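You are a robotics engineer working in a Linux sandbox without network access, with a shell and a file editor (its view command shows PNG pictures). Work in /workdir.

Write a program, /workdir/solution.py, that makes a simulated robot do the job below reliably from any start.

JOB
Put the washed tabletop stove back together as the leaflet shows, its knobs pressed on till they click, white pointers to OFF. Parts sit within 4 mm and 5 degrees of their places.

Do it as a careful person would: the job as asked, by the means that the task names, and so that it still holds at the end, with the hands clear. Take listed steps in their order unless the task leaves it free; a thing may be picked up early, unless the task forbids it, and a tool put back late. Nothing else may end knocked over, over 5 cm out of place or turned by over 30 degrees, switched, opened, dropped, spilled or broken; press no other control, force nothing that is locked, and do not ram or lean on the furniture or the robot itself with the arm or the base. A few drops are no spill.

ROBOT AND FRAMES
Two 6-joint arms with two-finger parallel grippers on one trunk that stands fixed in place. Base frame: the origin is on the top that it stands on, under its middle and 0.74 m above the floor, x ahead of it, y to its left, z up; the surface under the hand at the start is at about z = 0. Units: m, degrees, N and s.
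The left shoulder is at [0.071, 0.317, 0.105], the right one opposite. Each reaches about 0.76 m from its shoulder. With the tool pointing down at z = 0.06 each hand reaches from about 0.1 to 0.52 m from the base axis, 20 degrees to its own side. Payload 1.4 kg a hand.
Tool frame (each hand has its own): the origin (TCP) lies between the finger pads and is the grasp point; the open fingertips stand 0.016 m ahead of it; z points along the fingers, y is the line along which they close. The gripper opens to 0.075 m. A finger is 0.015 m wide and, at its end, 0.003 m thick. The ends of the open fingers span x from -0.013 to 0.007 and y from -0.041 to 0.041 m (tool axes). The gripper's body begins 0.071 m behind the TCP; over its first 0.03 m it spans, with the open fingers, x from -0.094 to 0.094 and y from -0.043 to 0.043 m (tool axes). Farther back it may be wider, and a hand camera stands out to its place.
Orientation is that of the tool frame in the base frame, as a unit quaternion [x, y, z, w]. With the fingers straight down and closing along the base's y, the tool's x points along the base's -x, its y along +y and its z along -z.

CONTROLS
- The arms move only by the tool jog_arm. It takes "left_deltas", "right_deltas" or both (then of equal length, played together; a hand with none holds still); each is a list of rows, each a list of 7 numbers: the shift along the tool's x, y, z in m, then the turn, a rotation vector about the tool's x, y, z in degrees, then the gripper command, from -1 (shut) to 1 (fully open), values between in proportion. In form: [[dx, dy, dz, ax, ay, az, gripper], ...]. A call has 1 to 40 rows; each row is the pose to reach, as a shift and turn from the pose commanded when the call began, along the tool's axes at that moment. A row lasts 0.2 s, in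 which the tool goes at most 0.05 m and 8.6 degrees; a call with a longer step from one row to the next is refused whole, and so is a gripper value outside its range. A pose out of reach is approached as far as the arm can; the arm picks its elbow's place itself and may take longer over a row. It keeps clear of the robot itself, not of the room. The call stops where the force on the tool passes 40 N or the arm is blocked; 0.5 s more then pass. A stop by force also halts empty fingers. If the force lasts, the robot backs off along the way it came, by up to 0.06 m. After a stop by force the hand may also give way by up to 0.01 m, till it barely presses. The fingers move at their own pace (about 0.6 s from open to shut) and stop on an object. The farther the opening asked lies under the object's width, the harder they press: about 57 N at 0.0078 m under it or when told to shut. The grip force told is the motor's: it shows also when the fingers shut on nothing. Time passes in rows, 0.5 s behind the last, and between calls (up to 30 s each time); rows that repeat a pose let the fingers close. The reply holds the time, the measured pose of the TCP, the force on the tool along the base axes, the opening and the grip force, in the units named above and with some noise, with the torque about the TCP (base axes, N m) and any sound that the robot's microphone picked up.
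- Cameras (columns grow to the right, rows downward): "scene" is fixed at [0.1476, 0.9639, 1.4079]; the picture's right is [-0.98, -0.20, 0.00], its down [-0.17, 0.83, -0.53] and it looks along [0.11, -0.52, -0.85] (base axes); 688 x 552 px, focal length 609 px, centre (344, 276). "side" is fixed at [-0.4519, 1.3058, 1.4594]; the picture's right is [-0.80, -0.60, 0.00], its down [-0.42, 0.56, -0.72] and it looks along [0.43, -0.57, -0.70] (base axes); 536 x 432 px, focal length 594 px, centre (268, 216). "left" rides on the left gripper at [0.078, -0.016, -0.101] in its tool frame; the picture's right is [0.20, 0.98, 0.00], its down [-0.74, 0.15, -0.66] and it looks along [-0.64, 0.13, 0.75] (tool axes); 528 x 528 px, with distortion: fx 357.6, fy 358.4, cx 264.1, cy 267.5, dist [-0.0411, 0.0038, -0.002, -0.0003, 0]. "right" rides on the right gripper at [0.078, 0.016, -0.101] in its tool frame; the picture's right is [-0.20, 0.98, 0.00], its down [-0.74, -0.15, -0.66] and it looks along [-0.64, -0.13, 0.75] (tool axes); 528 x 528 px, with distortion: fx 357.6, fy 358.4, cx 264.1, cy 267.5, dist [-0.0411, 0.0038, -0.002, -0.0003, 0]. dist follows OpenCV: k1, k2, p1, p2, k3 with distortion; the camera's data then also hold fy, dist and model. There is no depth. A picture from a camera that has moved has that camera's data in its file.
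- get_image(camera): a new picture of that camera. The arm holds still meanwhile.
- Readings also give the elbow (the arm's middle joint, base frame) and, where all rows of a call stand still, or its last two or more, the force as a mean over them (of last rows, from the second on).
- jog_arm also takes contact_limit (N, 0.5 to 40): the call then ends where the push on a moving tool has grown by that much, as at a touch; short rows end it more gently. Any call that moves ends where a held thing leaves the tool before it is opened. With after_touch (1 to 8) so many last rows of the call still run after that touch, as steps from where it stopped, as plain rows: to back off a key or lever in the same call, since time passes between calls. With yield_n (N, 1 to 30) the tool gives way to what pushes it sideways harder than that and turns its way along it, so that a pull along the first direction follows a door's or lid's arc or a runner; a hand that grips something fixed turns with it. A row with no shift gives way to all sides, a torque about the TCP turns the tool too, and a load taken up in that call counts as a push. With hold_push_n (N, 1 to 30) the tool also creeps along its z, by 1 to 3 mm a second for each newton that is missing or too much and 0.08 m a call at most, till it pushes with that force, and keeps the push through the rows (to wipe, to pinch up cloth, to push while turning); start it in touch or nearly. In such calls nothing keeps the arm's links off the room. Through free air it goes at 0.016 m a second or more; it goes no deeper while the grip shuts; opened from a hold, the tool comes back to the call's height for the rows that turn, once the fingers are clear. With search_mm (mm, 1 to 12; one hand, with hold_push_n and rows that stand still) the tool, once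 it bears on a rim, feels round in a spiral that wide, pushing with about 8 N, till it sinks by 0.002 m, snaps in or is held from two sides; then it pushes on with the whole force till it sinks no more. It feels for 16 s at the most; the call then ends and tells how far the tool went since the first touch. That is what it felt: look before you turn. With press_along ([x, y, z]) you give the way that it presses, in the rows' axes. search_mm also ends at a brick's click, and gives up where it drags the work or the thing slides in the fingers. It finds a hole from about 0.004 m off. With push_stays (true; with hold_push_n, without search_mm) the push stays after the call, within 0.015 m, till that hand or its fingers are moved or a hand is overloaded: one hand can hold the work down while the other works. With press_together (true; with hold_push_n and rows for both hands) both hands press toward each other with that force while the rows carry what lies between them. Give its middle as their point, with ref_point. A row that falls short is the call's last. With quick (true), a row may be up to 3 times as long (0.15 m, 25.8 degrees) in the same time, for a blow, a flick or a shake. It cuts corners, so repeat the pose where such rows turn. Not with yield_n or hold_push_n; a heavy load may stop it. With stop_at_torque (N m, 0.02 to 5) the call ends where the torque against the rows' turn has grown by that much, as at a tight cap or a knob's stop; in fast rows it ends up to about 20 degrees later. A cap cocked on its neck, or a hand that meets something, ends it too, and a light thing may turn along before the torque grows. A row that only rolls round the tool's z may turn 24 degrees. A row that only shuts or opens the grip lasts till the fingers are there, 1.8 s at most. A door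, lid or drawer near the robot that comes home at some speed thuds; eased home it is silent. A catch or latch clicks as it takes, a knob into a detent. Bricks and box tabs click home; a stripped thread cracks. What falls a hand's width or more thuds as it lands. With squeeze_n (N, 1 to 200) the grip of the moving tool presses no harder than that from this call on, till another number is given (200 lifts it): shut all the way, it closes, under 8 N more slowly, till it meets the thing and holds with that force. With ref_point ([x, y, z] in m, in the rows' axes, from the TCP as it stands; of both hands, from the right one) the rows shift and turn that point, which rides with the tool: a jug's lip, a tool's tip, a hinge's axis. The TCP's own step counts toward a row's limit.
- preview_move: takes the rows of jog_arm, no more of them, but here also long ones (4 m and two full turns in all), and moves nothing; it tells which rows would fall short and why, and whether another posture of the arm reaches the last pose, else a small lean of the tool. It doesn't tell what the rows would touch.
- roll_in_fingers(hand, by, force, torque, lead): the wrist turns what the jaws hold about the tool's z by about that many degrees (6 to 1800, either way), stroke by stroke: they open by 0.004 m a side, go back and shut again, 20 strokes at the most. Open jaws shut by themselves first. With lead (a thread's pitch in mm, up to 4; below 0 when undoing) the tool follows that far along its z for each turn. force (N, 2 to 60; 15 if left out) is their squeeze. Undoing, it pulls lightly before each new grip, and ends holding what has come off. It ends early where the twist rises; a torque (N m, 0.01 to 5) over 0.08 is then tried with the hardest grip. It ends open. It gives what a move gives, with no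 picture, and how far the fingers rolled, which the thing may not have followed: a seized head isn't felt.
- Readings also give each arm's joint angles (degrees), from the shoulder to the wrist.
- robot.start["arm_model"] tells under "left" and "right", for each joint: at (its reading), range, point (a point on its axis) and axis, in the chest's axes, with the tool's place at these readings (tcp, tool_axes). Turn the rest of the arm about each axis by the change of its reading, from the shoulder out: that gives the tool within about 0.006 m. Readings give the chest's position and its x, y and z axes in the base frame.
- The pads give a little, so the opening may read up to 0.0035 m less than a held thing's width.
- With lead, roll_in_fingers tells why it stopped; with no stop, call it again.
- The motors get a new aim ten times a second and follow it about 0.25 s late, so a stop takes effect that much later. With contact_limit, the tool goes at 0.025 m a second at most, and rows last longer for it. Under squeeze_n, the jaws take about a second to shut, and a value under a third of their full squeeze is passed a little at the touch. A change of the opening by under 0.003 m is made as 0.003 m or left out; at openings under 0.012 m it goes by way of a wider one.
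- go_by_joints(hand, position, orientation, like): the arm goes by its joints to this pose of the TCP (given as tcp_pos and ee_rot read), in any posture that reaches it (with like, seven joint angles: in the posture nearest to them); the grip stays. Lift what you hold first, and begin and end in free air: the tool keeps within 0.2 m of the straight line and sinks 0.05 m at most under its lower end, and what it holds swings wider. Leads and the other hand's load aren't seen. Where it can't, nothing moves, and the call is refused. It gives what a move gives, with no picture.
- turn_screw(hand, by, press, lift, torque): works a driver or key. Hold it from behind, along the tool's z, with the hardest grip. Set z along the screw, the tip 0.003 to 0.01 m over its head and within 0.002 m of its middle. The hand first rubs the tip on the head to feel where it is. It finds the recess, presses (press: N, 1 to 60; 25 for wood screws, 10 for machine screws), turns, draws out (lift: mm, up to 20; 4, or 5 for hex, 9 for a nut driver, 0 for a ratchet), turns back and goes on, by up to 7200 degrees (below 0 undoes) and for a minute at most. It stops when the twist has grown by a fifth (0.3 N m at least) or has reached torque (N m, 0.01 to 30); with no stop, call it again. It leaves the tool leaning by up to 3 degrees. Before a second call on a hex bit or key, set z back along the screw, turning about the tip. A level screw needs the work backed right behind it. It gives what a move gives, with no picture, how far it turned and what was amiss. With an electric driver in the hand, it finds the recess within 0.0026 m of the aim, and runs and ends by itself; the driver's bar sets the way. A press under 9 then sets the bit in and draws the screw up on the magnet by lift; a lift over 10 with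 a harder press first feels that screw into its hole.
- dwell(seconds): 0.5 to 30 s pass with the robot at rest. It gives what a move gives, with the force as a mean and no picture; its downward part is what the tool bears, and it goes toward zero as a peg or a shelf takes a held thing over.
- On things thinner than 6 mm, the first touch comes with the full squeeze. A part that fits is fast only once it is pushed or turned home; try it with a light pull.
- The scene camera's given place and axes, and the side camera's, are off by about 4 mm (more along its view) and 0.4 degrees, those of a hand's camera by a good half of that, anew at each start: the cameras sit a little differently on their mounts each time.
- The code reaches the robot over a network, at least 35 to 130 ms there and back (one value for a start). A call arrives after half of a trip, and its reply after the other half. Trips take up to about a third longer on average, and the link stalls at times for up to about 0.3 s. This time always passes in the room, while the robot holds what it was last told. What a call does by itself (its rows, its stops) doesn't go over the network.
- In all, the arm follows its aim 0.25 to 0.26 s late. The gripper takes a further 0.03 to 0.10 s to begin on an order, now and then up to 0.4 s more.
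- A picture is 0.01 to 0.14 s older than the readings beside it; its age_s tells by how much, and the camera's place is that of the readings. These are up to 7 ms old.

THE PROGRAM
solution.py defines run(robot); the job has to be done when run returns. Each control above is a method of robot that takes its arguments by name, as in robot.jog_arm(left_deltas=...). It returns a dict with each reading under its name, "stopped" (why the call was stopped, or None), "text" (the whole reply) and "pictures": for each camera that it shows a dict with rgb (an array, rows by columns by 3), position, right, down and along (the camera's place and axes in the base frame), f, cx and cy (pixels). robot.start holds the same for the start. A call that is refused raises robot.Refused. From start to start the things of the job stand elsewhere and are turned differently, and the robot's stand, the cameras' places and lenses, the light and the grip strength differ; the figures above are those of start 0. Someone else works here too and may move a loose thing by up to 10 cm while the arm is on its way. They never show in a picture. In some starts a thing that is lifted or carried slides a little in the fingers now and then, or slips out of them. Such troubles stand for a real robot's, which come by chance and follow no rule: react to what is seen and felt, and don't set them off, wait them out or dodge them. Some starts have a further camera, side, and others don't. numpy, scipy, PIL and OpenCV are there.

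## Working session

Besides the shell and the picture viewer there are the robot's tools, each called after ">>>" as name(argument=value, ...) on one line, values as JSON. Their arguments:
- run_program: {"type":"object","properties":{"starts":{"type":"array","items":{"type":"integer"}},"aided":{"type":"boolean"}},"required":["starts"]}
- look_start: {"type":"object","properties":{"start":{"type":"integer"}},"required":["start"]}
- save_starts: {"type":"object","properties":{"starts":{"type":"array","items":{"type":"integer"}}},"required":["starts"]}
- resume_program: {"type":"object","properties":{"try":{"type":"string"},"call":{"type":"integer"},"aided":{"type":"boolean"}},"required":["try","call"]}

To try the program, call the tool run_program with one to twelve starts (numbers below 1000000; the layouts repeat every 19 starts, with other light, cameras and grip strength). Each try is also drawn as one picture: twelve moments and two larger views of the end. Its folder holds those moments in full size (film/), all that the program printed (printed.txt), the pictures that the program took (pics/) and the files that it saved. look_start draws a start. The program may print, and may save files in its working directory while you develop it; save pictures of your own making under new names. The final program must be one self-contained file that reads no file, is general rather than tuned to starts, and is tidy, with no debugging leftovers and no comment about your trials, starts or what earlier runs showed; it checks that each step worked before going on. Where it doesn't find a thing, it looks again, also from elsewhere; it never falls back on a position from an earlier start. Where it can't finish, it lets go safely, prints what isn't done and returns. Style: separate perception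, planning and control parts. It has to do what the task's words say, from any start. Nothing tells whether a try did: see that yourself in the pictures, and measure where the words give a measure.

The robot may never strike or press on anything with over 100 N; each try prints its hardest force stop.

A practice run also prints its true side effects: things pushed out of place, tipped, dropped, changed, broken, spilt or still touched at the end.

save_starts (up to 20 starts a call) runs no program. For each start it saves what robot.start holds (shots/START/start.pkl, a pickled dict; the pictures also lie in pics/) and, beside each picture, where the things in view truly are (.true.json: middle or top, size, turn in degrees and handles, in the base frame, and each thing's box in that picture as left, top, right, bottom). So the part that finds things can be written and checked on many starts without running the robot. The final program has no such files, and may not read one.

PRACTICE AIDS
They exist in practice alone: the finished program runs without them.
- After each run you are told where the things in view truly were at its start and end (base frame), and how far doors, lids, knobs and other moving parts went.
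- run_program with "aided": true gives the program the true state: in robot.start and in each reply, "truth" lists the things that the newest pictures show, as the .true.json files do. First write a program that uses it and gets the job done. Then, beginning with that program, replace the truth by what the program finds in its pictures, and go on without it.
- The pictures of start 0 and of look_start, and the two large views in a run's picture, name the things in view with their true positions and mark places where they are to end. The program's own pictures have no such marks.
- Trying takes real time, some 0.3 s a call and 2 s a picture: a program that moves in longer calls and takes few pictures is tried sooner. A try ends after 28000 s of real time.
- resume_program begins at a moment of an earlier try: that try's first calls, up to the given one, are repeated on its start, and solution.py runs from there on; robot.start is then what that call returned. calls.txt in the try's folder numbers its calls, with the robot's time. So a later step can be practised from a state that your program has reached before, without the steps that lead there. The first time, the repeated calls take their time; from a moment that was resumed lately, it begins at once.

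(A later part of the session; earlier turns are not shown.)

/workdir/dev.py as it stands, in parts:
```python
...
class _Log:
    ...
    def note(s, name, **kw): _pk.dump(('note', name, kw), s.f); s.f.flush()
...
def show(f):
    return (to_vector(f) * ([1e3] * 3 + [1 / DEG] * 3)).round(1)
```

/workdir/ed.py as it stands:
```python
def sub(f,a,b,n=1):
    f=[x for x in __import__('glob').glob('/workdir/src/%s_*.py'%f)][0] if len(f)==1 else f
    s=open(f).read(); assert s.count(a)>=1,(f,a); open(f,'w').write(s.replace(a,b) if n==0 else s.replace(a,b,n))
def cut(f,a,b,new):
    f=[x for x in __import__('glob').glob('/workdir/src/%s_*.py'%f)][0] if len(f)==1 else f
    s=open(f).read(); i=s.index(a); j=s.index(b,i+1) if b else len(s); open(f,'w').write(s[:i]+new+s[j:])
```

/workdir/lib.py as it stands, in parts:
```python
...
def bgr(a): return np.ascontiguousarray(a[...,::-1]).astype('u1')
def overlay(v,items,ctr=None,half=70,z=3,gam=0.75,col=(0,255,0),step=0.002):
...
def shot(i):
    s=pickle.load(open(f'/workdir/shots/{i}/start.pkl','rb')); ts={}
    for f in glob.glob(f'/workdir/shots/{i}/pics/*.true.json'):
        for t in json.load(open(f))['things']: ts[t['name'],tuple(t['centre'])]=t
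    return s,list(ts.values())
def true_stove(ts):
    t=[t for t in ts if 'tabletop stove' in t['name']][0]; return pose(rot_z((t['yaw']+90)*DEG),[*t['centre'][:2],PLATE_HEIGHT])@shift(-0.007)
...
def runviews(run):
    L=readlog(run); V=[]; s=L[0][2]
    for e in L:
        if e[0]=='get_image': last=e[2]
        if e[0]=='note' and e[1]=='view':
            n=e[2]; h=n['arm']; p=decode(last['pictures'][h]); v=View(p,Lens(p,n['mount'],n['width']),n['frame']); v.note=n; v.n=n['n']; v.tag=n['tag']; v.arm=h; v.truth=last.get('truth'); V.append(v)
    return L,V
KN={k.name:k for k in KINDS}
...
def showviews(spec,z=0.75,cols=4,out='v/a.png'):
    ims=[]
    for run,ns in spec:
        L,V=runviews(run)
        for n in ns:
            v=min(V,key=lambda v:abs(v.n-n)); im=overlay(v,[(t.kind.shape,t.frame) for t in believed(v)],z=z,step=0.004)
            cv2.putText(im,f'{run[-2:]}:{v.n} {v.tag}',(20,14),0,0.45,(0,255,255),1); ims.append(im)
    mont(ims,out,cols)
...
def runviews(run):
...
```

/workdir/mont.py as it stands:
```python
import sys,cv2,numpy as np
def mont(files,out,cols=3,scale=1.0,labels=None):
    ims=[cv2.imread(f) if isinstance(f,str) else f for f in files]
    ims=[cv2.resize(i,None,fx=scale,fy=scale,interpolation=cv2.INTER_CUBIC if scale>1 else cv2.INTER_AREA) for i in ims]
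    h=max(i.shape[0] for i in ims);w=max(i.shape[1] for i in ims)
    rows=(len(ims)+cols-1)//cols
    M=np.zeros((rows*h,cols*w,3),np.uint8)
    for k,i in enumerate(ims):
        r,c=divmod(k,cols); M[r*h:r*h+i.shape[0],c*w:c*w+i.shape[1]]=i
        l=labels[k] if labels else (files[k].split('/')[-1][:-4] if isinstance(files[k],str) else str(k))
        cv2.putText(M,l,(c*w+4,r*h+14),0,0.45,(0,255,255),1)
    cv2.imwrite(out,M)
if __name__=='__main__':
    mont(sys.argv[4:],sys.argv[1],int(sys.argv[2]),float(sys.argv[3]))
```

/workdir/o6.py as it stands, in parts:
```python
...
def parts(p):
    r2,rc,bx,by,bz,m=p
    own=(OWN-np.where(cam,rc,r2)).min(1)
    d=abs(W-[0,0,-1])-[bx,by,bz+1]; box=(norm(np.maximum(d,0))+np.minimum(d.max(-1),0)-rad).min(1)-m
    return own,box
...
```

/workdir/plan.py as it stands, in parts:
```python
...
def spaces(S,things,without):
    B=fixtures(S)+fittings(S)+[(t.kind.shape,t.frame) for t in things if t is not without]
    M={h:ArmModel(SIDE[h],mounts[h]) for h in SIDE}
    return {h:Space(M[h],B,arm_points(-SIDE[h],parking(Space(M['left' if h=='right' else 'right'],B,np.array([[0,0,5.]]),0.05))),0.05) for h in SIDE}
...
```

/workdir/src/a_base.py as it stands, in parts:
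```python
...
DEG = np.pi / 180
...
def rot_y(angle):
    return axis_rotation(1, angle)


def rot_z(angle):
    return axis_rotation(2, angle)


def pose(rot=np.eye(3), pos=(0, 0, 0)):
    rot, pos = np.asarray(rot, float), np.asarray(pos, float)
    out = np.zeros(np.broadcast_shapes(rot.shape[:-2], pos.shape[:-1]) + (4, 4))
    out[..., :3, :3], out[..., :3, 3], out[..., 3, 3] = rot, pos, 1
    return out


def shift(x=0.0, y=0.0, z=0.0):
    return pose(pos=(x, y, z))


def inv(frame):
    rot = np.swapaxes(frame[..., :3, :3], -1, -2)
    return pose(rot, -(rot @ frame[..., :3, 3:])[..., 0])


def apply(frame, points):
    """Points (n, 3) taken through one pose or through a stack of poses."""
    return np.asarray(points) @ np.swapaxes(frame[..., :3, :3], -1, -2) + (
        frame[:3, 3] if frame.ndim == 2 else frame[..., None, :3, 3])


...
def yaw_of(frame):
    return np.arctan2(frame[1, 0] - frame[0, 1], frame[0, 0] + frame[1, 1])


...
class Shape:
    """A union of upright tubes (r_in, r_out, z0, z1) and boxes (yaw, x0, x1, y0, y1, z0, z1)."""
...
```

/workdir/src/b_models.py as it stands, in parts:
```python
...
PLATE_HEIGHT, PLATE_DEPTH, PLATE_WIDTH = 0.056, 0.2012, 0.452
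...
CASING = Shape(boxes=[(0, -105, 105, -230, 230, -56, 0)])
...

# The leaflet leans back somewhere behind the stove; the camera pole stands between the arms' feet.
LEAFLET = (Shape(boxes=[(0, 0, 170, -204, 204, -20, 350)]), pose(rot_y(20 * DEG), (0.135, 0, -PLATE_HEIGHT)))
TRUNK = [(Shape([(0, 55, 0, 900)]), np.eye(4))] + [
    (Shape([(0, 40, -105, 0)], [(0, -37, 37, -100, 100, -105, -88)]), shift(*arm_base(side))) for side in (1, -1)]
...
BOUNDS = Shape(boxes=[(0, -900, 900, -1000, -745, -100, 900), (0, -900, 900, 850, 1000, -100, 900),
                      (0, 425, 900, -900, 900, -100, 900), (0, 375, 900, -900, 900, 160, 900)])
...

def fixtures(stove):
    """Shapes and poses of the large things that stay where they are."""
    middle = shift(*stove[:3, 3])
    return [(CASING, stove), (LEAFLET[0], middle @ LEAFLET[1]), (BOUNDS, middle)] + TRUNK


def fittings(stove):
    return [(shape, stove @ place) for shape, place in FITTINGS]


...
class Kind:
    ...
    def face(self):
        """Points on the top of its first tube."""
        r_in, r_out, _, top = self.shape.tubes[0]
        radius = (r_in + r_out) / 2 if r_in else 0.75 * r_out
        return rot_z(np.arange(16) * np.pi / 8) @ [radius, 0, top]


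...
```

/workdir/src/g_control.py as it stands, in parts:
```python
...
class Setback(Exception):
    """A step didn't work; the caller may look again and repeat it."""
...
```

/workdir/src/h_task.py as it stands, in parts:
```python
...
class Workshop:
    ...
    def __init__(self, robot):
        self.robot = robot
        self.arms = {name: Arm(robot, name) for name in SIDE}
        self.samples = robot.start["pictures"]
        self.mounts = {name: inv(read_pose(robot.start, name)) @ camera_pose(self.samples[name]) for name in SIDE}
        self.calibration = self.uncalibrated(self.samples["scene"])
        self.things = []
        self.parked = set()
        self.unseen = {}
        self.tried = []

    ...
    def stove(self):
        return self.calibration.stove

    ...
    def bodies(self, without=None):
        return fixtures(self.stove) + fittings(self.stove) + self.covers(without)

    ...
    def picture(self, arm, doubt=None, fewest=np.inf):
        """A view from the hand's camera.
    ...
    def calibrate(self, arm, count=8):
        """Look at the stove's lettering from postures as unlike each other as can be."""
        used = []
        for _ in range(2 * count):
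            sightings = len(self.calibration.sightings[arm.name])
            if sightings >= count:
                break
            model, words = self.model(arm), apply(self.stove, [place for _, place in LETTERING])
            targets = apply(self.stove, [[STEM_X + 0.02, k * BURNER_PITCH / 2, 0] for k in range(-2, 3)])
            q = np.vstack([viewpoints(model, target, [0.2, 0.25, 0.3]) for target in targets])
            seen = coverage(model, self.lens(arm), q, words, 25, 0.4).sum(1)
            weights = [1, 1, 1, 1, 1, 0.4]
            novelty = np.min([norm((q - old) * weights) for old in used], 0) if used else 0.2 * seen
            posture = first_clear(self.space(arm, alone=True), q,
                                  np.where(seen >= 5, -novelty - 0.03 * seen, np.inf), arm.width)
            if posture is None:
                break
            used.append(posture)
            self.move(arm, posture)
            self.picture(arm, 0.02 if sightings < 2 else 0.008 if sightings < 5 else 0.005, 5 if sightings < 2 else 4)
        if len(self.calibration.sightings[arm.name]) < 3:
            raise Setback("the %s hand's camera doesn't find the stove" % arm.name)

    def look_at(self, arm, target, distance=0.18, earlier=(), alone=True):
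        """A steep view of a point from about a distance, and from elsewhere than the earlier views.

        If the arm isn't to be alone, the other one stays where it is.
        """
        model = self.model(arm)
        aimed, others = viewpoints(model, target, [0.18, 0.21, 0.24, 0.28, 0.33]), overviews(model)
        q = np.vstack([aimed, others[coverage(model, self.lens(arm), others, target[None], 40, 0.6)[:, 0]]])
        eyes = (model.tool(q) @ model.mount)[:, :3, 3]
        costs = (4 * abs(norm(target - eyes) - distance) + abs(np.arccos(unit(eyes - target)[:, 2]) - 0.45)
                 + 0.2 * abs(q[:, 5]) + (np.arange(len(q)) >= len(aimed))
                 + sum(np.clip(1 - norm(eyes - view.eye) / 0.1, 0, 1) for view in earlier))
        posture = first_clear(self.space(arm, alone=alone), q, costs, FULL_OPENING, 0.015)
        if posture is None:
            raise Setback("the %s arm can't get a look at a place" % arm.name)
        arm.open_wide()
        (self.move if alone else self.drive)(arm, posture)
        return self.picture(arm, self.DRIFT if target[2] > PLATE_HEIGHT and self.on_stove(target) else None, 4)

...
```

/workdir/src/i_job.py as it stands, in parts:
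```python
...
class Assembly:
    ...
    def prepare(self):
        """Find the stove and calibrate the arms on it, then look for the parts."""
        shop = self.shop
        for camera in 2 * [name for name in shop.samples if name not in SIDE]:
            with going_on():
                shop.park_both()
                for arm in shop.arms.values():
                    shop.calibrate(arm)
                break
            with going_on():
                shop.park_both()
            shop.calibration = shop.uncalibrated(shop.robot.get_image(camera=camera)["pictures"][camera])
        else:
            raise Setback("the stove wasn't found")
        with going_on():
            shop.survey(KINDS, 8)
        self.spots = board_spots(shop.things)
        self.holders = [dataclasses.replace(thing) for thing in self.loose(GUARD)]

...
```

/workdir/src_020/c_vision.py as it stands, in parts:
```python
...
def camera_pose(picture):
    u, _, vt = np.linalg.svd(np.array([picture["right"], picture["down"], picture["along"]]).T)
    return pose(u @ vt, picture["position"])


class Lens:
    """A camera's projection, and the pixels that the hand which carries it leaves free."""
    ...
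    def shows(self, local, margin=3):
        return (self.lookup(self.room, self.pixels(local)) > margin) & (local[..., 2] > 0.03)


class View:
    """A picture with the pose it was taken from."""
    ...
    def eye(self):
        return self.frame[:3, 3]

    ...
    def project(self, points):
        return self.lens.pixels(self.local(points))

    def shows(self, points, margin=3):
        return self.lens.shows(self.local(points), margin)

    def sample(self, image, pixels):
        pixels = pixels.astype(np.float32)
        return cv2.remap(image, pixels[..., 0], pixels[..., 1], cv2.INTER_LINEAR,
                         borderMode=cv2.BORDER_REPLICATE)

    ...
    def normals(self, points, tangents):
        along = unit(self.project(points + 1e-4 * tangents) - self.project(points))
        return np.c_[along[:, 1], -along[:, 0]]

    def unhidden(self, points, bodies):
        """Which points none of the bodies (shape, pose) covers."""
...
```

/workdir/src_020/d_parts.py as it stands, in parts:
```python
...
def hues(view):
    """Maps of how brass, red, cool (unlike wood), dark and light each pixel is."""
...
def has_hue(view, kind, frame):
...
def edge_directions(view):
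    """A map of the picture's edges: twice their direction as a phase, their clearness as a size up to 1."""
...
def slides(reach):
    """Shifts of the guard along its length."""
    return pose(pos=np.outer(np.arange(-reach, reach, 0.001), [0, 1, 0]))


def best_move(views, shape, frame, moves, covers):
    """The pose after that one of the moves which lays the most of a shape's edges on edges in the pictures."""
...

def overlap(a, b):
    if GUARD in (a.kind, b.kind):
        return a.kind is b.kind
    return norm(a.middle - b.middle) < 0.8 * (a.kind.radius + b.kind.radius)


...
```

```bash
cd /workdir; sed -n '/def finish/,/def open_seats/p' src/i_job.py; ls shots; ls runs | tail -30; cat plan.py; cat > t.py <<'E'
from lib import *
ims=[]
for i in (1,3,5,15,0,14):
    s,ts=shot(i); p=s['pictures']['scene']; v=View(p,Lens(p),camera_pose(p)); S=true_stove(ts)
    ims.append(overlay(v,[(LEAFLET[0],shift(*S[:3,3])@LEAFLET[1])],ctr=S[:3,3]+[0.22,0,0.1],half=150,z=1.8,step=0.01))
mont(ims,'v/a.png',3)
E
export OMP_NUM_THREADS=1; python3 t.py
```

```text
    def finish(self):
        """Take the hands clear, and tell what is left undone."""
        for _ in range(2):
            with going_on():
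                self.shop.park_both()
        missing = [kind.name for kind, _ in self.open_seats(KINDS)]
        print("Not put on: %s." % ", ".join(missing) if missing else "The stove is back together.")

    def open_seats(self, kinds):
0
1
10
11
12
13
14
15
16
17
18
2
3
4
5
6
7
8
9
019_start65
019_start67
019_start68
019_start70
019_start71
019_start74
020_start133
020_start134
020_start136
020_start138
020_start139
020_start140
020_start141
020_start143
020_start144
020_start147
020_start148
020_start70
021_start0
022_start0
023_start134
024_start153
024_start155
024_start157
024_start158
024_start166
024_start167
024_start172
024_start176
024_start185
from lib import *
s0,_=shot(0); mounts={h:inv(read_pose(s0,h))@camera_pose(s0['pictures'][h]) for h in SIDE}
def spaces(S,things,without):
    B=fixtures(S)+fittings(S)+[(t.kind.shape,t.frame) for t in things if t is not without]
    M={h:ArmModel(SIDE[h],mounts[h]) for h in SIDE}
    return {h:Space(M[h],B,arm_points(-SIDE[h],parking(Space(M['left' if h=='right' else 'right'],B,np.array([[0,0,5.]]),0.05))),0.05) for h in SIDE}
def tilted(t,S):
    if t.tilt<5 or t.kind is GUARD: return t
    p=t.middle; y=p[1]-S[1,3]; f=t.kind.family
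    d=180 if f=='knob' or p[0]<0.2 else -90 if f=='ring' and y<0.28 or f=='bowl' and y<-0.56 else 0
    t.frame=pose(rot_z(d*DEG)@rot_y(t.tilt*DEG)@rot_z(-d*DEG)@t.frame[:3,:3],p)@shift(z=-t.kind.height/2); return t
def layout(i):
    s,ts=shot(i); S=true_stove(ts); return S,[tilted(t,S) for t in truth_things(ts)]+[Thing(KNOB,pose(rot_z(i*1.3),[*k,0])) for k in pickle.load(open('extra_knobs.pkl','rb'))[i]]
if __name__=='__main__':
 for i in (range(int(sys.argv[1]),19,2) if len(sys.argv)==2 else map(int,sys.argv[2:])):
    S,th=layout(i); out=[]; spots=board_spots(th); holders=[dataclasses.replace(t) for t in th if t.kind is GUARD]; t0=time.time()
    for step in STEPS:
        todo=sorted([(k,j) for k in step for j in range(len(k.seats))],key=lambda kj:kj[0].seats[kj[1]][1,3]*(-1 if kj[0].family in('bowl','cover') else 1))
        for k,j in todo:
            seat=S@k.seats[j]; txt=''; cur=None
            for _ in range(3):
                c=[cur] if cur else [t for t in th if t.kind is k and t.seat is None]
                if not c: txt='?'; break
                P=[]
                for t in c:
                    if k.family in('bowl','support'): stops=[S@x for n,x in enumerate(k.seats) if n!=j]
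                    elif k is GUARD: stops=[]
                    else: stops=[S@pose(rot_z(a*DEG),(-0.066,y,0)) for y in(-.073,.073) for a in(range(0,360,45) if k is KNOB else[0])]
                    stops=[x for x in stops if not any(o.kind.family==k.family and norm((o.frame-x)[:3,3])<0.03 for o in th)]
                    stops=[(x,k.is_wide) for x in stops]+([] if k is GUARD else [(x,False) for x in free_spots(spots,k,[o for o in th if o.seat is None]+holders)])
                    p=plan_transfer(spaces(S,th,t),t,seat,stops)
                    if p: P.append((p.cost,p,t))
                if not P: txt+='FAIL'+str([t.frame[:2,3].round(2).tolist() for t in c]); t=c[0]; t.frame=seat; t.seat=j; break
                _,p,t=min(P,key=lambda x:x[0]); sl=abs((inv(t.frame)@p.tool)[2,1])>0.02; t.frame=p.target; cur=t; txt+='%s%.0f%s%s/%.0f'%(p.arm[0],tilt_of(p.tool*[1,-1,-1,1])/DEG,'s' if k is KNOB and p.width>0.02 else '','*'*int(sl),p.cost)+('' if p.final else '>' if p.target[2,3]>0.04 else '>>')
                if p.final: t.seat=j; break
            out.append(txt)
        out.append('|')
    print(i,' '.join(out),'%.0fs'%(time.time()-t0),flush=True)
```

View /workdir/v/a.png

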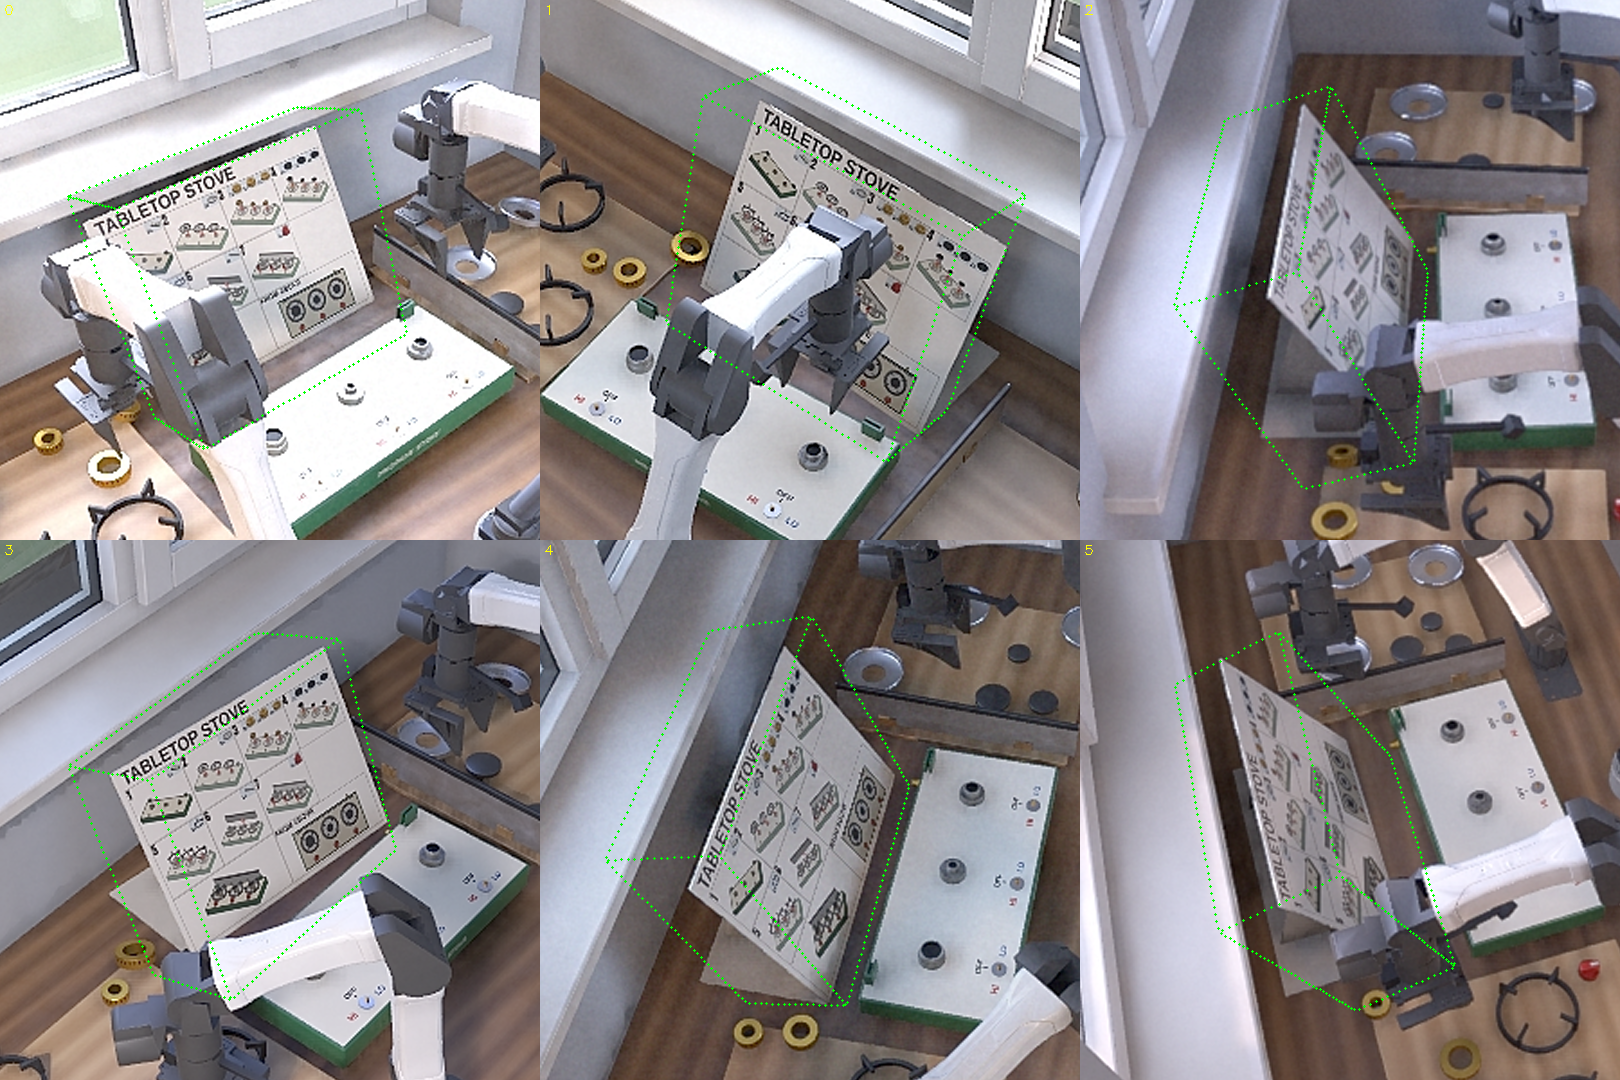

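```bash
cd /workdir; cat > t.py <<'E'
from lib import *
L,V=runviews('024_start172')
ims=[]
for v in V[:24]:
    im=overlay(v,[(LEAFLET[0],shift(*v.note['stove'][:3,3])@LEAFLET[1])],z=0.5,step=0.01); cv2.putText(im,f'{v.n} {v.tag}',(20,14),0,0.45,(0,255,255),1); ims.append(im)
mont(ims,'v/a.png',6)
E
export OMP_NUM_THREADS=1; python3 t.py
```

```text
(no output)
```

View /workdir/v/a.png

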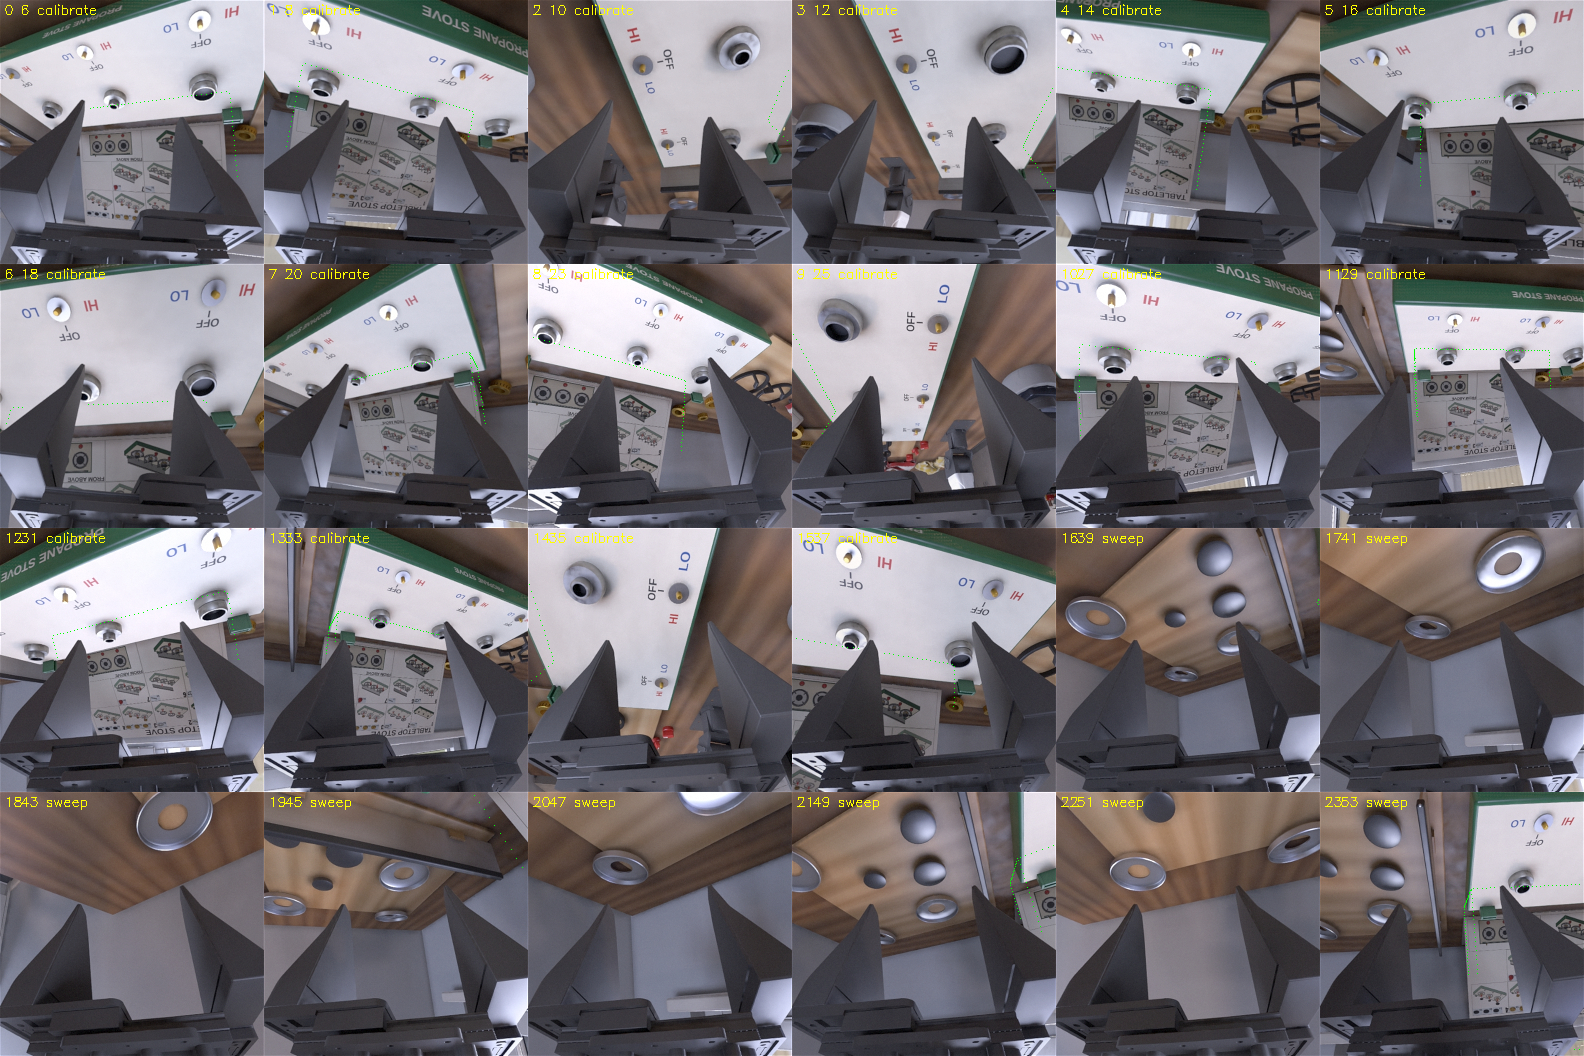

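```bash
cd /workdir; cat > lf.py <<'E'
from lib import *
from scipy.optimize import minimize
def load(run):
    L,V=runviews(run); V=[v for v in V if v.tag=='calibrate']; S=[e[2]['stove'] for e in L if e[0]=='note' and e[1]=='view' and e[2]['tag']=='sweep'][0]
    for v in V: v.frame=S@inv(v.note['stove'])@v.frame
    return S,V
def pts(w,h,step=0.004):
    a=np.arange(-w/2,w/2,0.004); a=np.linspace(-w/2,w/2,80); b=np.linspace(0,h,60)
    P=np.vstack([np.c_[0*a,a,0*a],np.c_[0*a,a,0*a+h],np.c_[0*b,0*b-w/2,b],np.c_[0*b,0*b+w/2,b]]); T=np.vstack([[[0,1,0]]*160,[[0,0,1]]*120]).astype(float)
    return P,T
def fr(S,p): return pose(rot_z(p[2])@rot_y(p[3]),(S[0,3]+p[0],S[1,3]+p[1],0.003))
def score(S,V,p,blur):
    F=fr(S,p); P,T=pts(p[4],p[5]); P=apply(F,P); T=T@F[:3,:3].T; s=0
    for v in V:
        k=v.shows(P)&v.unhidden(P,[(CASING,S)])
        if not k.any(): continue
        if not hasattr(v,'D'): v.D={}
        if blur not in v.D:
            d=edge_directions(v); v.D[blur]=np.dstack([cv2.GaussianBlur(x.astype('f4'),(0,0),blur) for x in (d.real,d.imag)])
        f=v.sample(v.D[blur],v.project(P[k])[None])[0]@[1,1j]; n=v.normals(P[k],T[k])
        s+=(f*(n@[1,-1j])**2).real.sum()
    return s
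def rect(S,v,p):
    F=fr(S,p); z,y=np.meshgrid(np.arange(p[5]+0.03,-0.03,-0.001),np.arange(p[4]/2+0.03,-p[4]/2-0.03,-0.001),indexing='ij')
    P=apply(F,np.stack([0*y,y,z],-1)); return v.sample(v.rgb,v.project(P)),v.shows(P)&v.unhidden(P.reshape(-1,3),[(CASING,S)]).reshape(y.shape)
def mean(S,V,p):
    R=[rect(S,v,p) for v in V]; return sum(r*m[...,None] for r,m in R)/(sum(m for r,m in R)[...,None]+1e-3)
if __name__=='__main__':
    S,V=load('024_start172'); best=[]
    rng=np.random.default_rng(0)
    for k in range(12):
        p=np.array([0.175,0,0,20*DEG,0.35,0.28])+rng.normal(0,1,6)*[0.015,0.01,0.02,0.02,0.015,0.015]; sc=np.array([.005,.005,.02,.02,.005,.005])
        for b in (5,2,0.5):
            r=minimize(lambda d:-score(S,V,p+d*sc,b),np.zeros(6),method='Nelder-Mead',options=dict(initial_simplex=np.vstack([np.zeros(6),np.eye(6)])*max(b/3,0.3),maxfev=150)); p=p+r.x*sc
        best.append((r.fun,p)); print(round(r.fun),p*[1e3,1e3,1/DEG,1/DEG,1e3,1e3],flush=True)
    p=min(best,key=lambda x:x[0])[1]; cv2.imwrite('v/a.png',cv2.resize(bgr(np.clip(mean(S,V,p)*1.5,0,255)),None,fx=2.5,fy=2.5))
E
export OMP_NUM_THREADS=1; time python3 lf.py
```

```text
-531 [234.13   8.26   0.2   11.15 383.62 226.51]
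-523 [237.98   8.31  -0.51  10.22 383.95 226.08]
-63 [147.74  -9.77  -3.46  26.14 349.64 263.47]
-529 [234.2    7.96   0.35  16.25 385.46 231.15]
-523 [238.2    8.28  -0.57   9.2  383.55 225.29]
-523 [239.04   8.46   2.28  21.89 387.38 238.39]
-460 [235.68   8.26   0.93   2.3  383.1  293.55]
-482 [233.98   8.71   0.26  12.61 384.67 260.23]
-805 [235.81 -12.03   2.28  20.78 426.89 174.82]
-65 [150.89  -4.67   0.88  24.59 338.8  276.08]
-522 [237.83   8.26  -0.46  11.08 384.11 226.17]
-533 [234.17   8.69   0.35  18.58 386.05 233.7 ]
real	0m39.019s
user	0m36.517s
sys	0m2.424s
```

View /workdir/v/a.png

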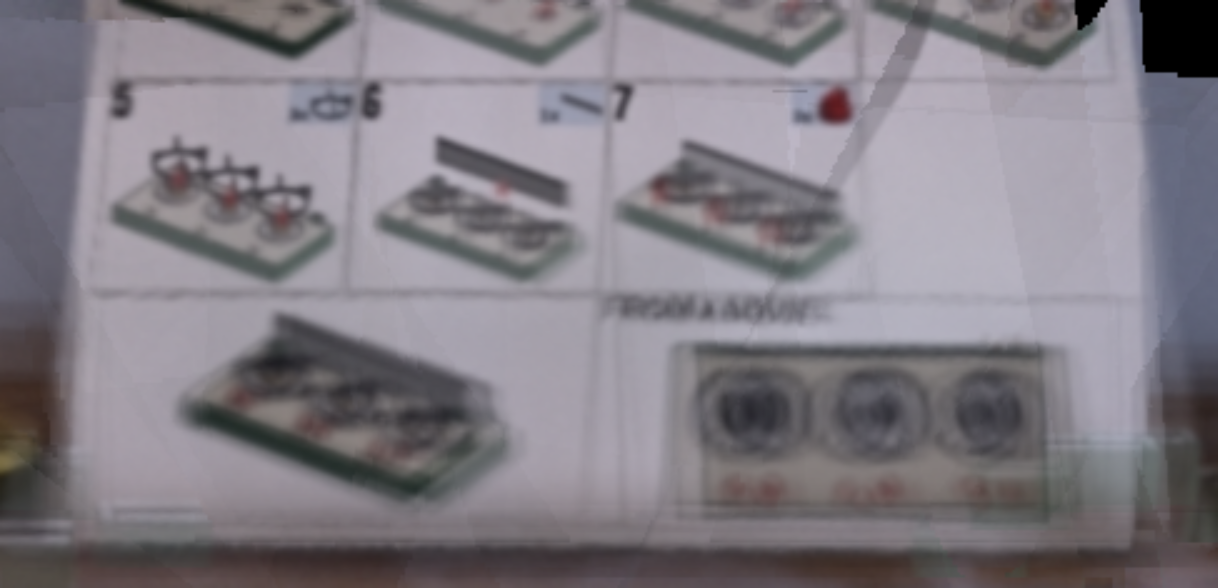

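```bash
cd /workdir; cat > lf2.py <<'E'
from lf import *
def cons(S,V,p,blur):
    F=fr(S,p); z,y=np.meshgrid(np.arange(0.25,0.02,-0.002),np.arange(0.15,-0.15,-0.002),indexing='ij'); P=apply(F,np.stack([0*y,y,z],-1))
    A=[];M=[]
    for v in V:
        m=v.shows(P)&v.unhidden(P.reshape(-1,3),[(CASING,S)]).reshape(y.shape)
        if m.sum()<500: continue
        if not hasattr(v,'g'): v.g=np.log(v.rgb.mean(2)+5)
        g=v.sample(v.g,v.project(P)); mf=m.astype('f4'); B=lambda s:cv2.GaussianBlur(g*mf,(0,0),s)/(cv2.GaussianBlur(mf,(0,0),s)+1e-4)
        A.append((B(blur)-B(blur*2+3))*mf); M.append(mf)
    A=np.array(A); M=np.array(M); n=M.sum(0)
    return (A.sum(0)**2-(A**2).sum(0)).sum()/((A**2).sum(0)*(n-1).clip(0)).sum()
if __name__=='__main__':
  ims=[]
  for run in sys.argv[1:]:
    S,V=load(run); xs=np.arange(0.14,0.26,0.01); c=[cons(S,V,[x,0,0,20*DEG],3) for x in xs]; p=np.array([xs[np.argmax(c)],0,0,20*DEG,0.42,0.32]); sc=np.array([[.005,0,0,0,0,0],[0,0,.02,0,0,0],[0,0,0,.02,0,0]])
    for b in (2,0.7):
        r=minimize(lambda d:-cons(S,V,p+d@sc,b),np.zeros(3),method='Nelder-Mead',options=dict(initial_simplex=np.vstack([np.zeros(3),np.eye(3)])*b/2,maxfev=45)); p=p+r.x@sc
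    print(run,round(r.fun,2),p*[1e3,1e3,1/DEG,1/DEG,1e3,1e3],S[:2,3],yaw_of(S)/DEG,flush=True)
    im=cv2.resize(bgr(np.clip(mean(S,V,p)*1.5,0,255)),None,fx=1.6,fy=1.6)
    for y in range(-200,201,20): cv2.putText(im,'|%d'%y,(int((240-y)*1.6)-1,10),0,0.3,(0,255,255))
    for z in range(0,341,20): cv2.putText(im,'_%d'%z,(0,int((350-z)*1.6)-2),0,0.3,(0,255,255))
    ims.append(im[:608,:768])
  mont(ims,'v/a.png',2)
E
export OMP_NUM_THREADS=1; time python3 lf2.py 024_start172 024_start153 024_start155 024_start166
```

```text
024_start172 -0.96 [205.27   0.     1.43  30.18 420.   320.  ] [0.31 0.  ] 2.2781871545527754
024_start153 -0.97 [205.68   0.     1.34  30.03 420.   320.  ] [0.31 0.  ] 2.3471152316600468
024_start155 -0.98 [183.47   0.    -3.53  29.85 420.   320.  ] [ 0.33 -0.2 ] 3.7727552747698274
024_start166 -0.97 [184.44   0.     0.92  29.77 420.   320.  ] [ 0.26 -0.  ] 1.4426652763464547
real	0m49.440s
user	0m46.535s
sys	0m2.828s
```

View /workdir/v/a.png

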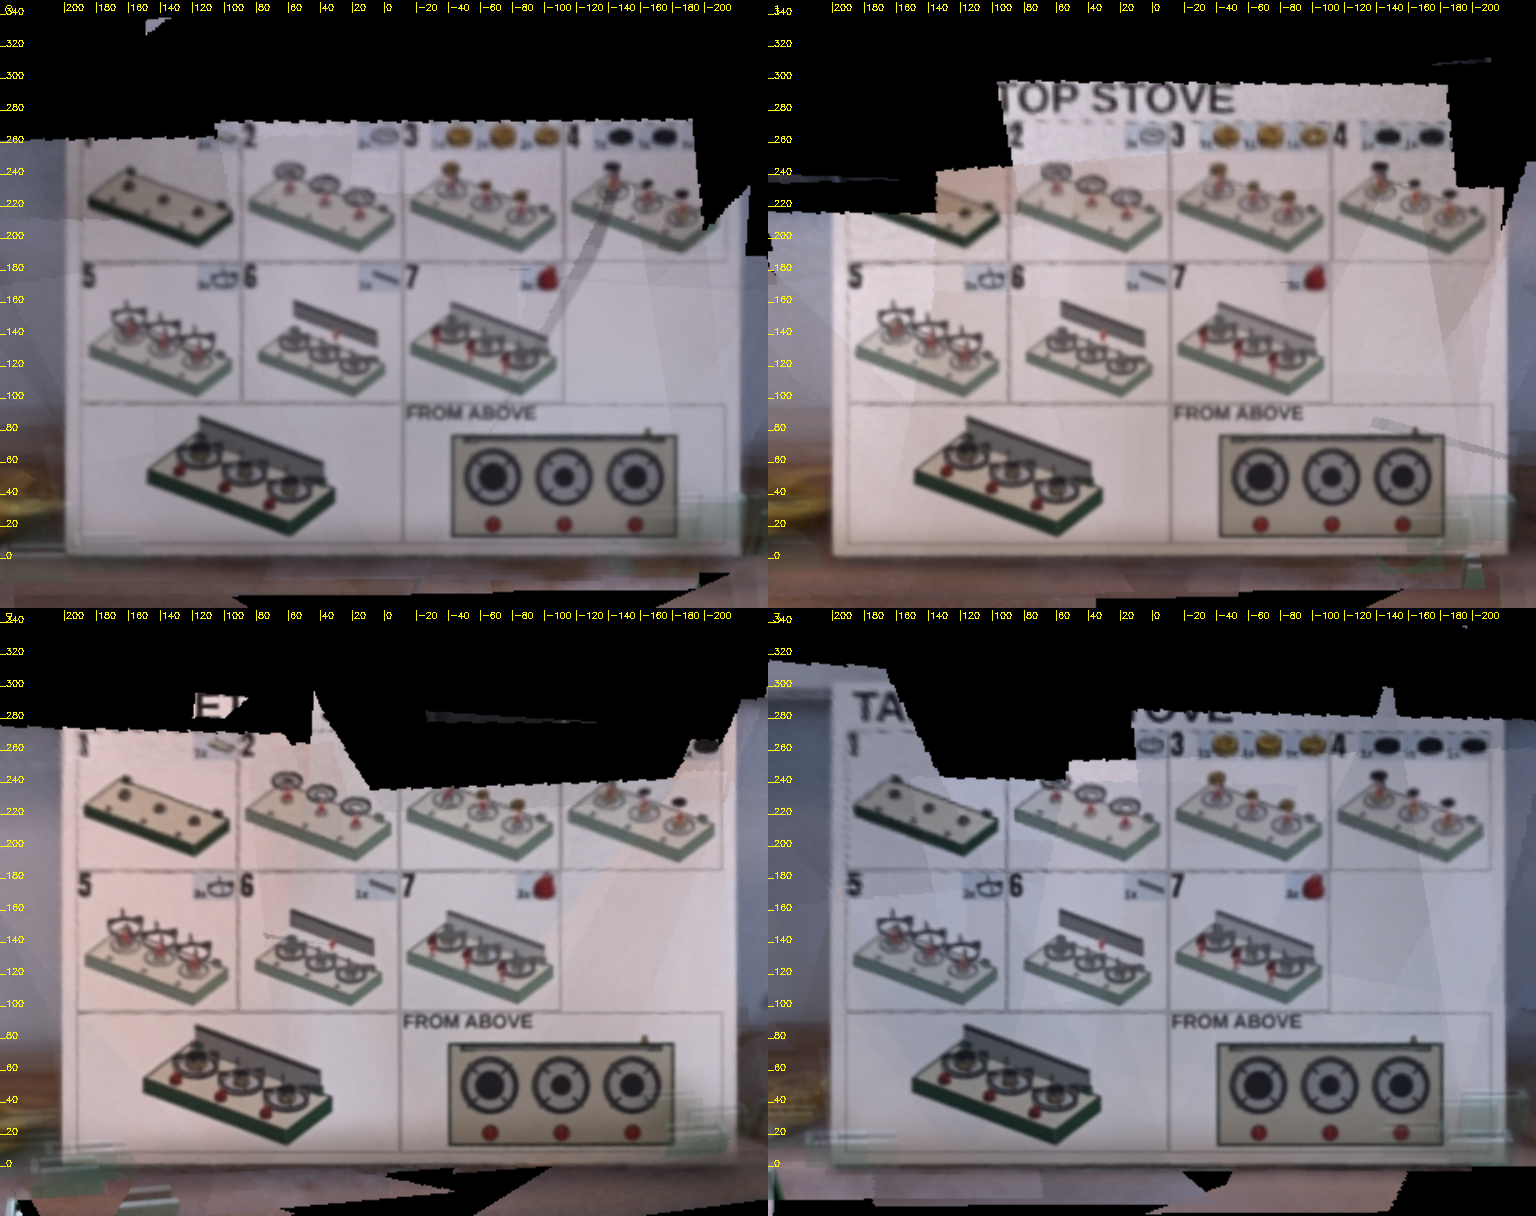

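```bash
cd /workdir; cat > lf3.py <<'E'
from lf2 import *
done={}
for r in sorted(os.listdir('runs'),reverse=True):
    if r[:3] in('017','018','019','020','024') : done.setdefault(int(r.split('start')[1])%19,r)
panel=Shape(boxes=[(0,0,1,-210,210,0,302)])
for l in sorted(done):
    run=done[l]; S,V=load(run); xs=np.arange(0.14,0.26,0.01); c=[cons(S,V,[x,0,0,30*DEG],3) for x in xs]; p=np.array([xs[np.argmax(c)],0,0,30*DEG,0.42,0.302]); sc=np.array([[.005,0,0,0,0,0],[0,0,.02,0,0,0]])
    for b in (2,0.7):
        r=minimize(lambda d:-cons(S,V,p+d@sc,b),np.zeros(2),method='Nelder-Mead',options=dict(initial_simplex=np.vstack([np.zeros(2),np.eye(2)])*b/2,maxfev=22)); p=p+r.x@sc
    F=best_move(V,panel,fr(S,p),slides(0.06),[(CASING,S)])
    print(l,run,round(r.fun,2),(F[:2,3]-S[:2,3])*1e3,round(p[2]/DEG,1),'stove',S[:2,3]*1e3,round(yaw_of(S)/DEG,1),flush=True)
E
export OMP_NUM_THREADS=1; time python3 lf3.py
```

```text
0 020_start133 -0.97 [152.15  11.  ] 0.2 stove [315.06  99.16] -0.2
1 024_start172 -0.96 [205.78 -11.  ] 1.4 stove [305.33   0.22] 2.3
3 024_start155 -0.98 [182.7   -8.98] -3.5 stove [ 326.   -196.47] 3.8
5 024_start176 -0.96 [152.03  -9.  ] 0.9 stove [323.33 -99.79] 3.6
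6 024_start158 -0.8 [161.38   5.99] -2.8 stove [270.28  91.24] 2.1
7 020_start140 -0.97 [157.99   3.99] -3.1 stove [315.51 100.27] -0.1
8 020_start141 -0.94 [194.42  -6.98] 4.7 stove [313.16 102.26] 2.1
10 020_start143 -0.96 [207.77  29.97] -2.4 stove [310.07  97.79] 0.9
11 020_start144 -0.98 [163.47   6.  ] -0.5 stove [317.58  97.59] 2.1
13 020_start70 -0.97 [166.68   6.99] 2.2 stove [330.68 138.53] -1.0
14 024_start185 -0.95 [184.5 -10. ] 0.8 stove [259.57  -1.59] 1.4
15 024_start167 -0.97 [168.83  -6.95] -6.7 stove [308.25  63.19] -0.7
17 019_start74 -0.97 [175.24  29.94] -3.7 stove [256.67  52.66] 2.7
real	1m31.241s
user	1m26.771s
sys	0m4.233s
```

```bash
cd /workdir; cat > e1.py <<'E'
from ed import *
cut('b','# The leaflet leans back somewhere','TRUNK = [','''# The leaflet leans back on a stand behind the stove. Its frame is at the middle of its lower edge, z up its face.
LEAFLET = Shape(boxes=[(0, -2, 170, -212, 212, -20, 304)])
LEAFLET_FACE = Shape(boxes=[(0, 0, 1, -210, 210, 0, 302)])
LEAFLET_LEAN = pose(rot_y(30 * DEG))
NEAREST_LEAFLET = pose(rot_y(20 * DEG), (0.135, 0, -PLATE_HEIGHT))      # from the stove, as long as it isn't found
# The camera pole stands between the arms' feet.
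''')
cut('b','def fixtures(stove):','def fittings','''def fixtures(stove, leaflet):
    """Shapes and poses of the large things that stay where they are."""
    return [(CASING, stove), (LEAFLET, stove @ leaflet), (BOUNDS, shift(*stove[:3, 3]))] + TRUNK


''')
sub('d','def overlap(a, b):','''def print_match(views, frame, blur):
    """How well views agree on what is printed on the leaflet, if it stands at a pose."""
    z, y = np.mgrid[0.04:0.25:0.003, -0.15:0.15:0.003]
    points = apply(frame @ LEAFLET_LEAN, np.stack([0 * y, y, z], -1))
    total = power = count = np.zeros(y.shape)
    for view in views:
        shown = view.shows(points).astype(np.float32)
        patch = view.sample(hues(view)["dark"], view.project(points)) * shown
        fine, coarse = (cv2.GaussianBlur(patch, (0, 0), size) / (cv2.GaussianBlur(shown, (0, 0), size) + 1e-4)
                        for size in (blur, 2 * blur + 2))
        detail = (fine - coarse) * shown
        total, power, count = total + detail, power + detail ** 2, count + shown
    return (total ** 2 - power).sum() / ((power * (count - 1)).sum() + 1e-9)


def find_leaflet(views):
    """The leaflet's pose from the stove, in views whose poses are taken from the stove."""
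    frame = shift(0.19, 0, 0.003 - PLATE_HEIGHT)
    for blur, steps in ((2, np.arange(-6, 7)), (1, np.arange(-3, 4) / 2), (0.5, np.arange(-2, 3) / 5)):
        for moves in (pose(pos=np.outer(steps, [0.01, 0, 0])), pose(rot_z(steps * 2.5 * DEG))):
            frame = max(frame @ moves, key=functools.partial(print_match, views, blur=blur))
    if print_match(views, frame, 1) < 0.6:
        return NEAREST_LEAFLET
    return best_move(views, LEAFLET_FACE, frame @ LEAFLET_LEAN, slides(0.07), [(CASING, np.eye(4))])


def overlap(a, b):''')
sub('d','"""Shifts of the guard along its length."""','"""Shifts of a long thing along its length."""')
sub('h','''        self.things = []
        self.parked''','''        self.leaflet = NEAREST_LEAFLET
        self.things = []
        self.parked''')
sub('h','fixtures(self.stove)','fixtures(self.stove, self.leaflet)',0)
sub('h','''        """Look at the stove's lettering from postures as unlike each other as can be."""
        used = []
        for _ in range(2 * count):
            sightings = len(self.calibration.sightings[arm.name])
            if sightings >= count:
                break
''','''        """Look at the stove's lettering from postures as unlike each other as can be.

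        Returns the views that show it, their poses taken from the stove.
        """
        used, views = [], []
        while len(views) < count and len(used) < 2 * count:
''')
cut('h','            self.picture(arm, 0.02 if sightings','    def look_at','''            doubt = 0.02 if len(views) < 2 else 0.008 if len(views) < 5 else 0.005
            view = self.picture(arm, doubt, 5 if len(views) < 2 else 4)
            if len(self.calibration.sightings[arm.name]) > len(views):
                view.frame = inv(self.stove) @ view.frame
                views.append(view)
        if len(views) < 3:
            raise Setback("the %s hand's camera doesn't find the stove" % arm.name)
        return views

''')
sub('i','''                for arm in shop.arms.values():
                    shop.calibrate(arm)
''','''                shop.leaflet = find_leaflet([view for arm in shop.arms.values() for view in shop.calibrate(arm)])
                print("   leaflet", show(shop.leaflet))
''')
sub('i','"""Find the stove and calibrate the arms on it, then look for the parts."""','"""Find the stove and calibrate the arms on it, then look for the leaflet and the parts."""')
sub('plan.py','fixtures(S)','fixtures(S,LF)')
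sub('plan.py','def spaces(','LF=NEAREST_LEAFLET\ndef spaces(')
E
python3 e1.py; cat > lf4.py <<'E'
from lf import *
done={}
for r in sorted(os.listdir('runs'),reverse=True):
    if r[:3] in('017','018','019','020','024') : done.setdefault(int(r.split('start')[1])%19,r)
out={}
for l in sorted(done):
    S,V=load(done[l])
    for v in V: v.frame=inv(S)@v.frame
    t=time.time(); F=find_leaflet(V); out[l]=F; m=print_match(V,F@inv(LEAFLET_LEAN),1); F=S@F
    print(l,done[l],round(m,2),(F[:2,3]-S[:2,3])*1e3,round(yaw_of(F@inv(LEAFLET_LEAN))/DEG,1),round(time.time()-t,1),flush=True)
pickle.dump(out,open('leaflets.pkl','wb'))
E
export OMP_NUM_THREADS=1; time python3 lf4.py
```

```text
0 020_start133 0.97 [151.94  10.54] 0.3 1.3
1 024_start172 0.93 [205.34 -10.84] 1.5 1.2
3 024_start155 0.97 [183.3   -8.44] -3.7 1.3
5 024_start176 0.96 [152.06  -9.62] 1.1 1.2
6 024_start158 0.78 [161.89   5.85] -2.9 1.3
7 020_start140 0.97 [158.2    3.77] -2.9 1.3
8 020_start141 0.95 [194.21  -7.87] 5.1 1.3
10 020_start143 0.96 [208.17  30.53] -2.6 1.3
11 020_start144 0.97 [164.91   6.9 ] -1.1 1.2
13 020_start70 0.97 [166.58   6.92] 2.2 1.2
14 024_start185 0.94 [185.16  -9.52] 0.9 1.2
15 024_start167 0.96 [169.31  -8.08] -6.5 1.2
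17 019_start74 0.94 [176.55  30.64] -4.3 1.3
real	0m36.702s
user	0m32.500s
sys	0m4.130s
```

```bash
cd /workdir; cat > t.py <<'E'
from lib import *
import collections
C=collections.defaultdict(list)
for r in sorted(os.listdir('runs')):
    if r[:3] not in('020','024'): continue
    L,V=runviews(r); VN={v.n:v for v in V}
    for e in L:
        if e[0]=='note' and e[1]=='track' and e[2]['tag']=='see_under':
            d=e[2]; k=KN[d['kind']]; h=has_hue(VN[d['n']],k,d['frame']); C[k.family].append(d['score'])
            if not h or d['score']<0.6: print(r,d['n'],k.name,round(d['score'],2),h)
    del L,V,VN
for k,v in C.items(): print(k,len(v),np.percentile(v,[0,2,10,50]))
E
export OMP_NUM_THREADS=1; time python3 t.py
```

```text
020_start134 159 medium flame ring 0.88 False
020_start136 101 drip bowl 0.56 True
020_start136 157 drip bowl 0.53 True
020_start136 336 large flame ring 0.77 False
020_start138 214 small flame ring 0.72 False
020_start141 453 pot support 0.59 True
020_start144 153 drip bowl 0.59 True
020_start144 404 pot support 0.22 False
020_start147 73 drip bowl 0.59 True
020_start147 635 knob 0.1 False
020_start148 207 large flame ring 0.83 False
020_start70 100 drip bowl 0.56 True
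020_start70 127 drip bowl 0.57 True
020_start70 155 drip bowl 0.6 True
020_start70 208 small flame ring 0.63 False
024_start153 66 medium flame ring 0.63 False
024_start155 165 large flame ring 0.77 False
024_start157 138 small flame ring 0.82 False
024_start172 66 medium flame ring 0.49 False
024_start185 102 knob 0.18 False
bowl 44 [0.53 0.56 0.59 0.66]
ring 71 [0.49 0.63 0.77 0.87]
cover 41 [0.61 0.62 0.67 0.78]
support 40 [0.22 0.51 0.66 0.76]
knob 47 [0.1  0.17 0.78 0.82]
real	0m36.055s
user	0m29.410s
sys	0m6.511s
```

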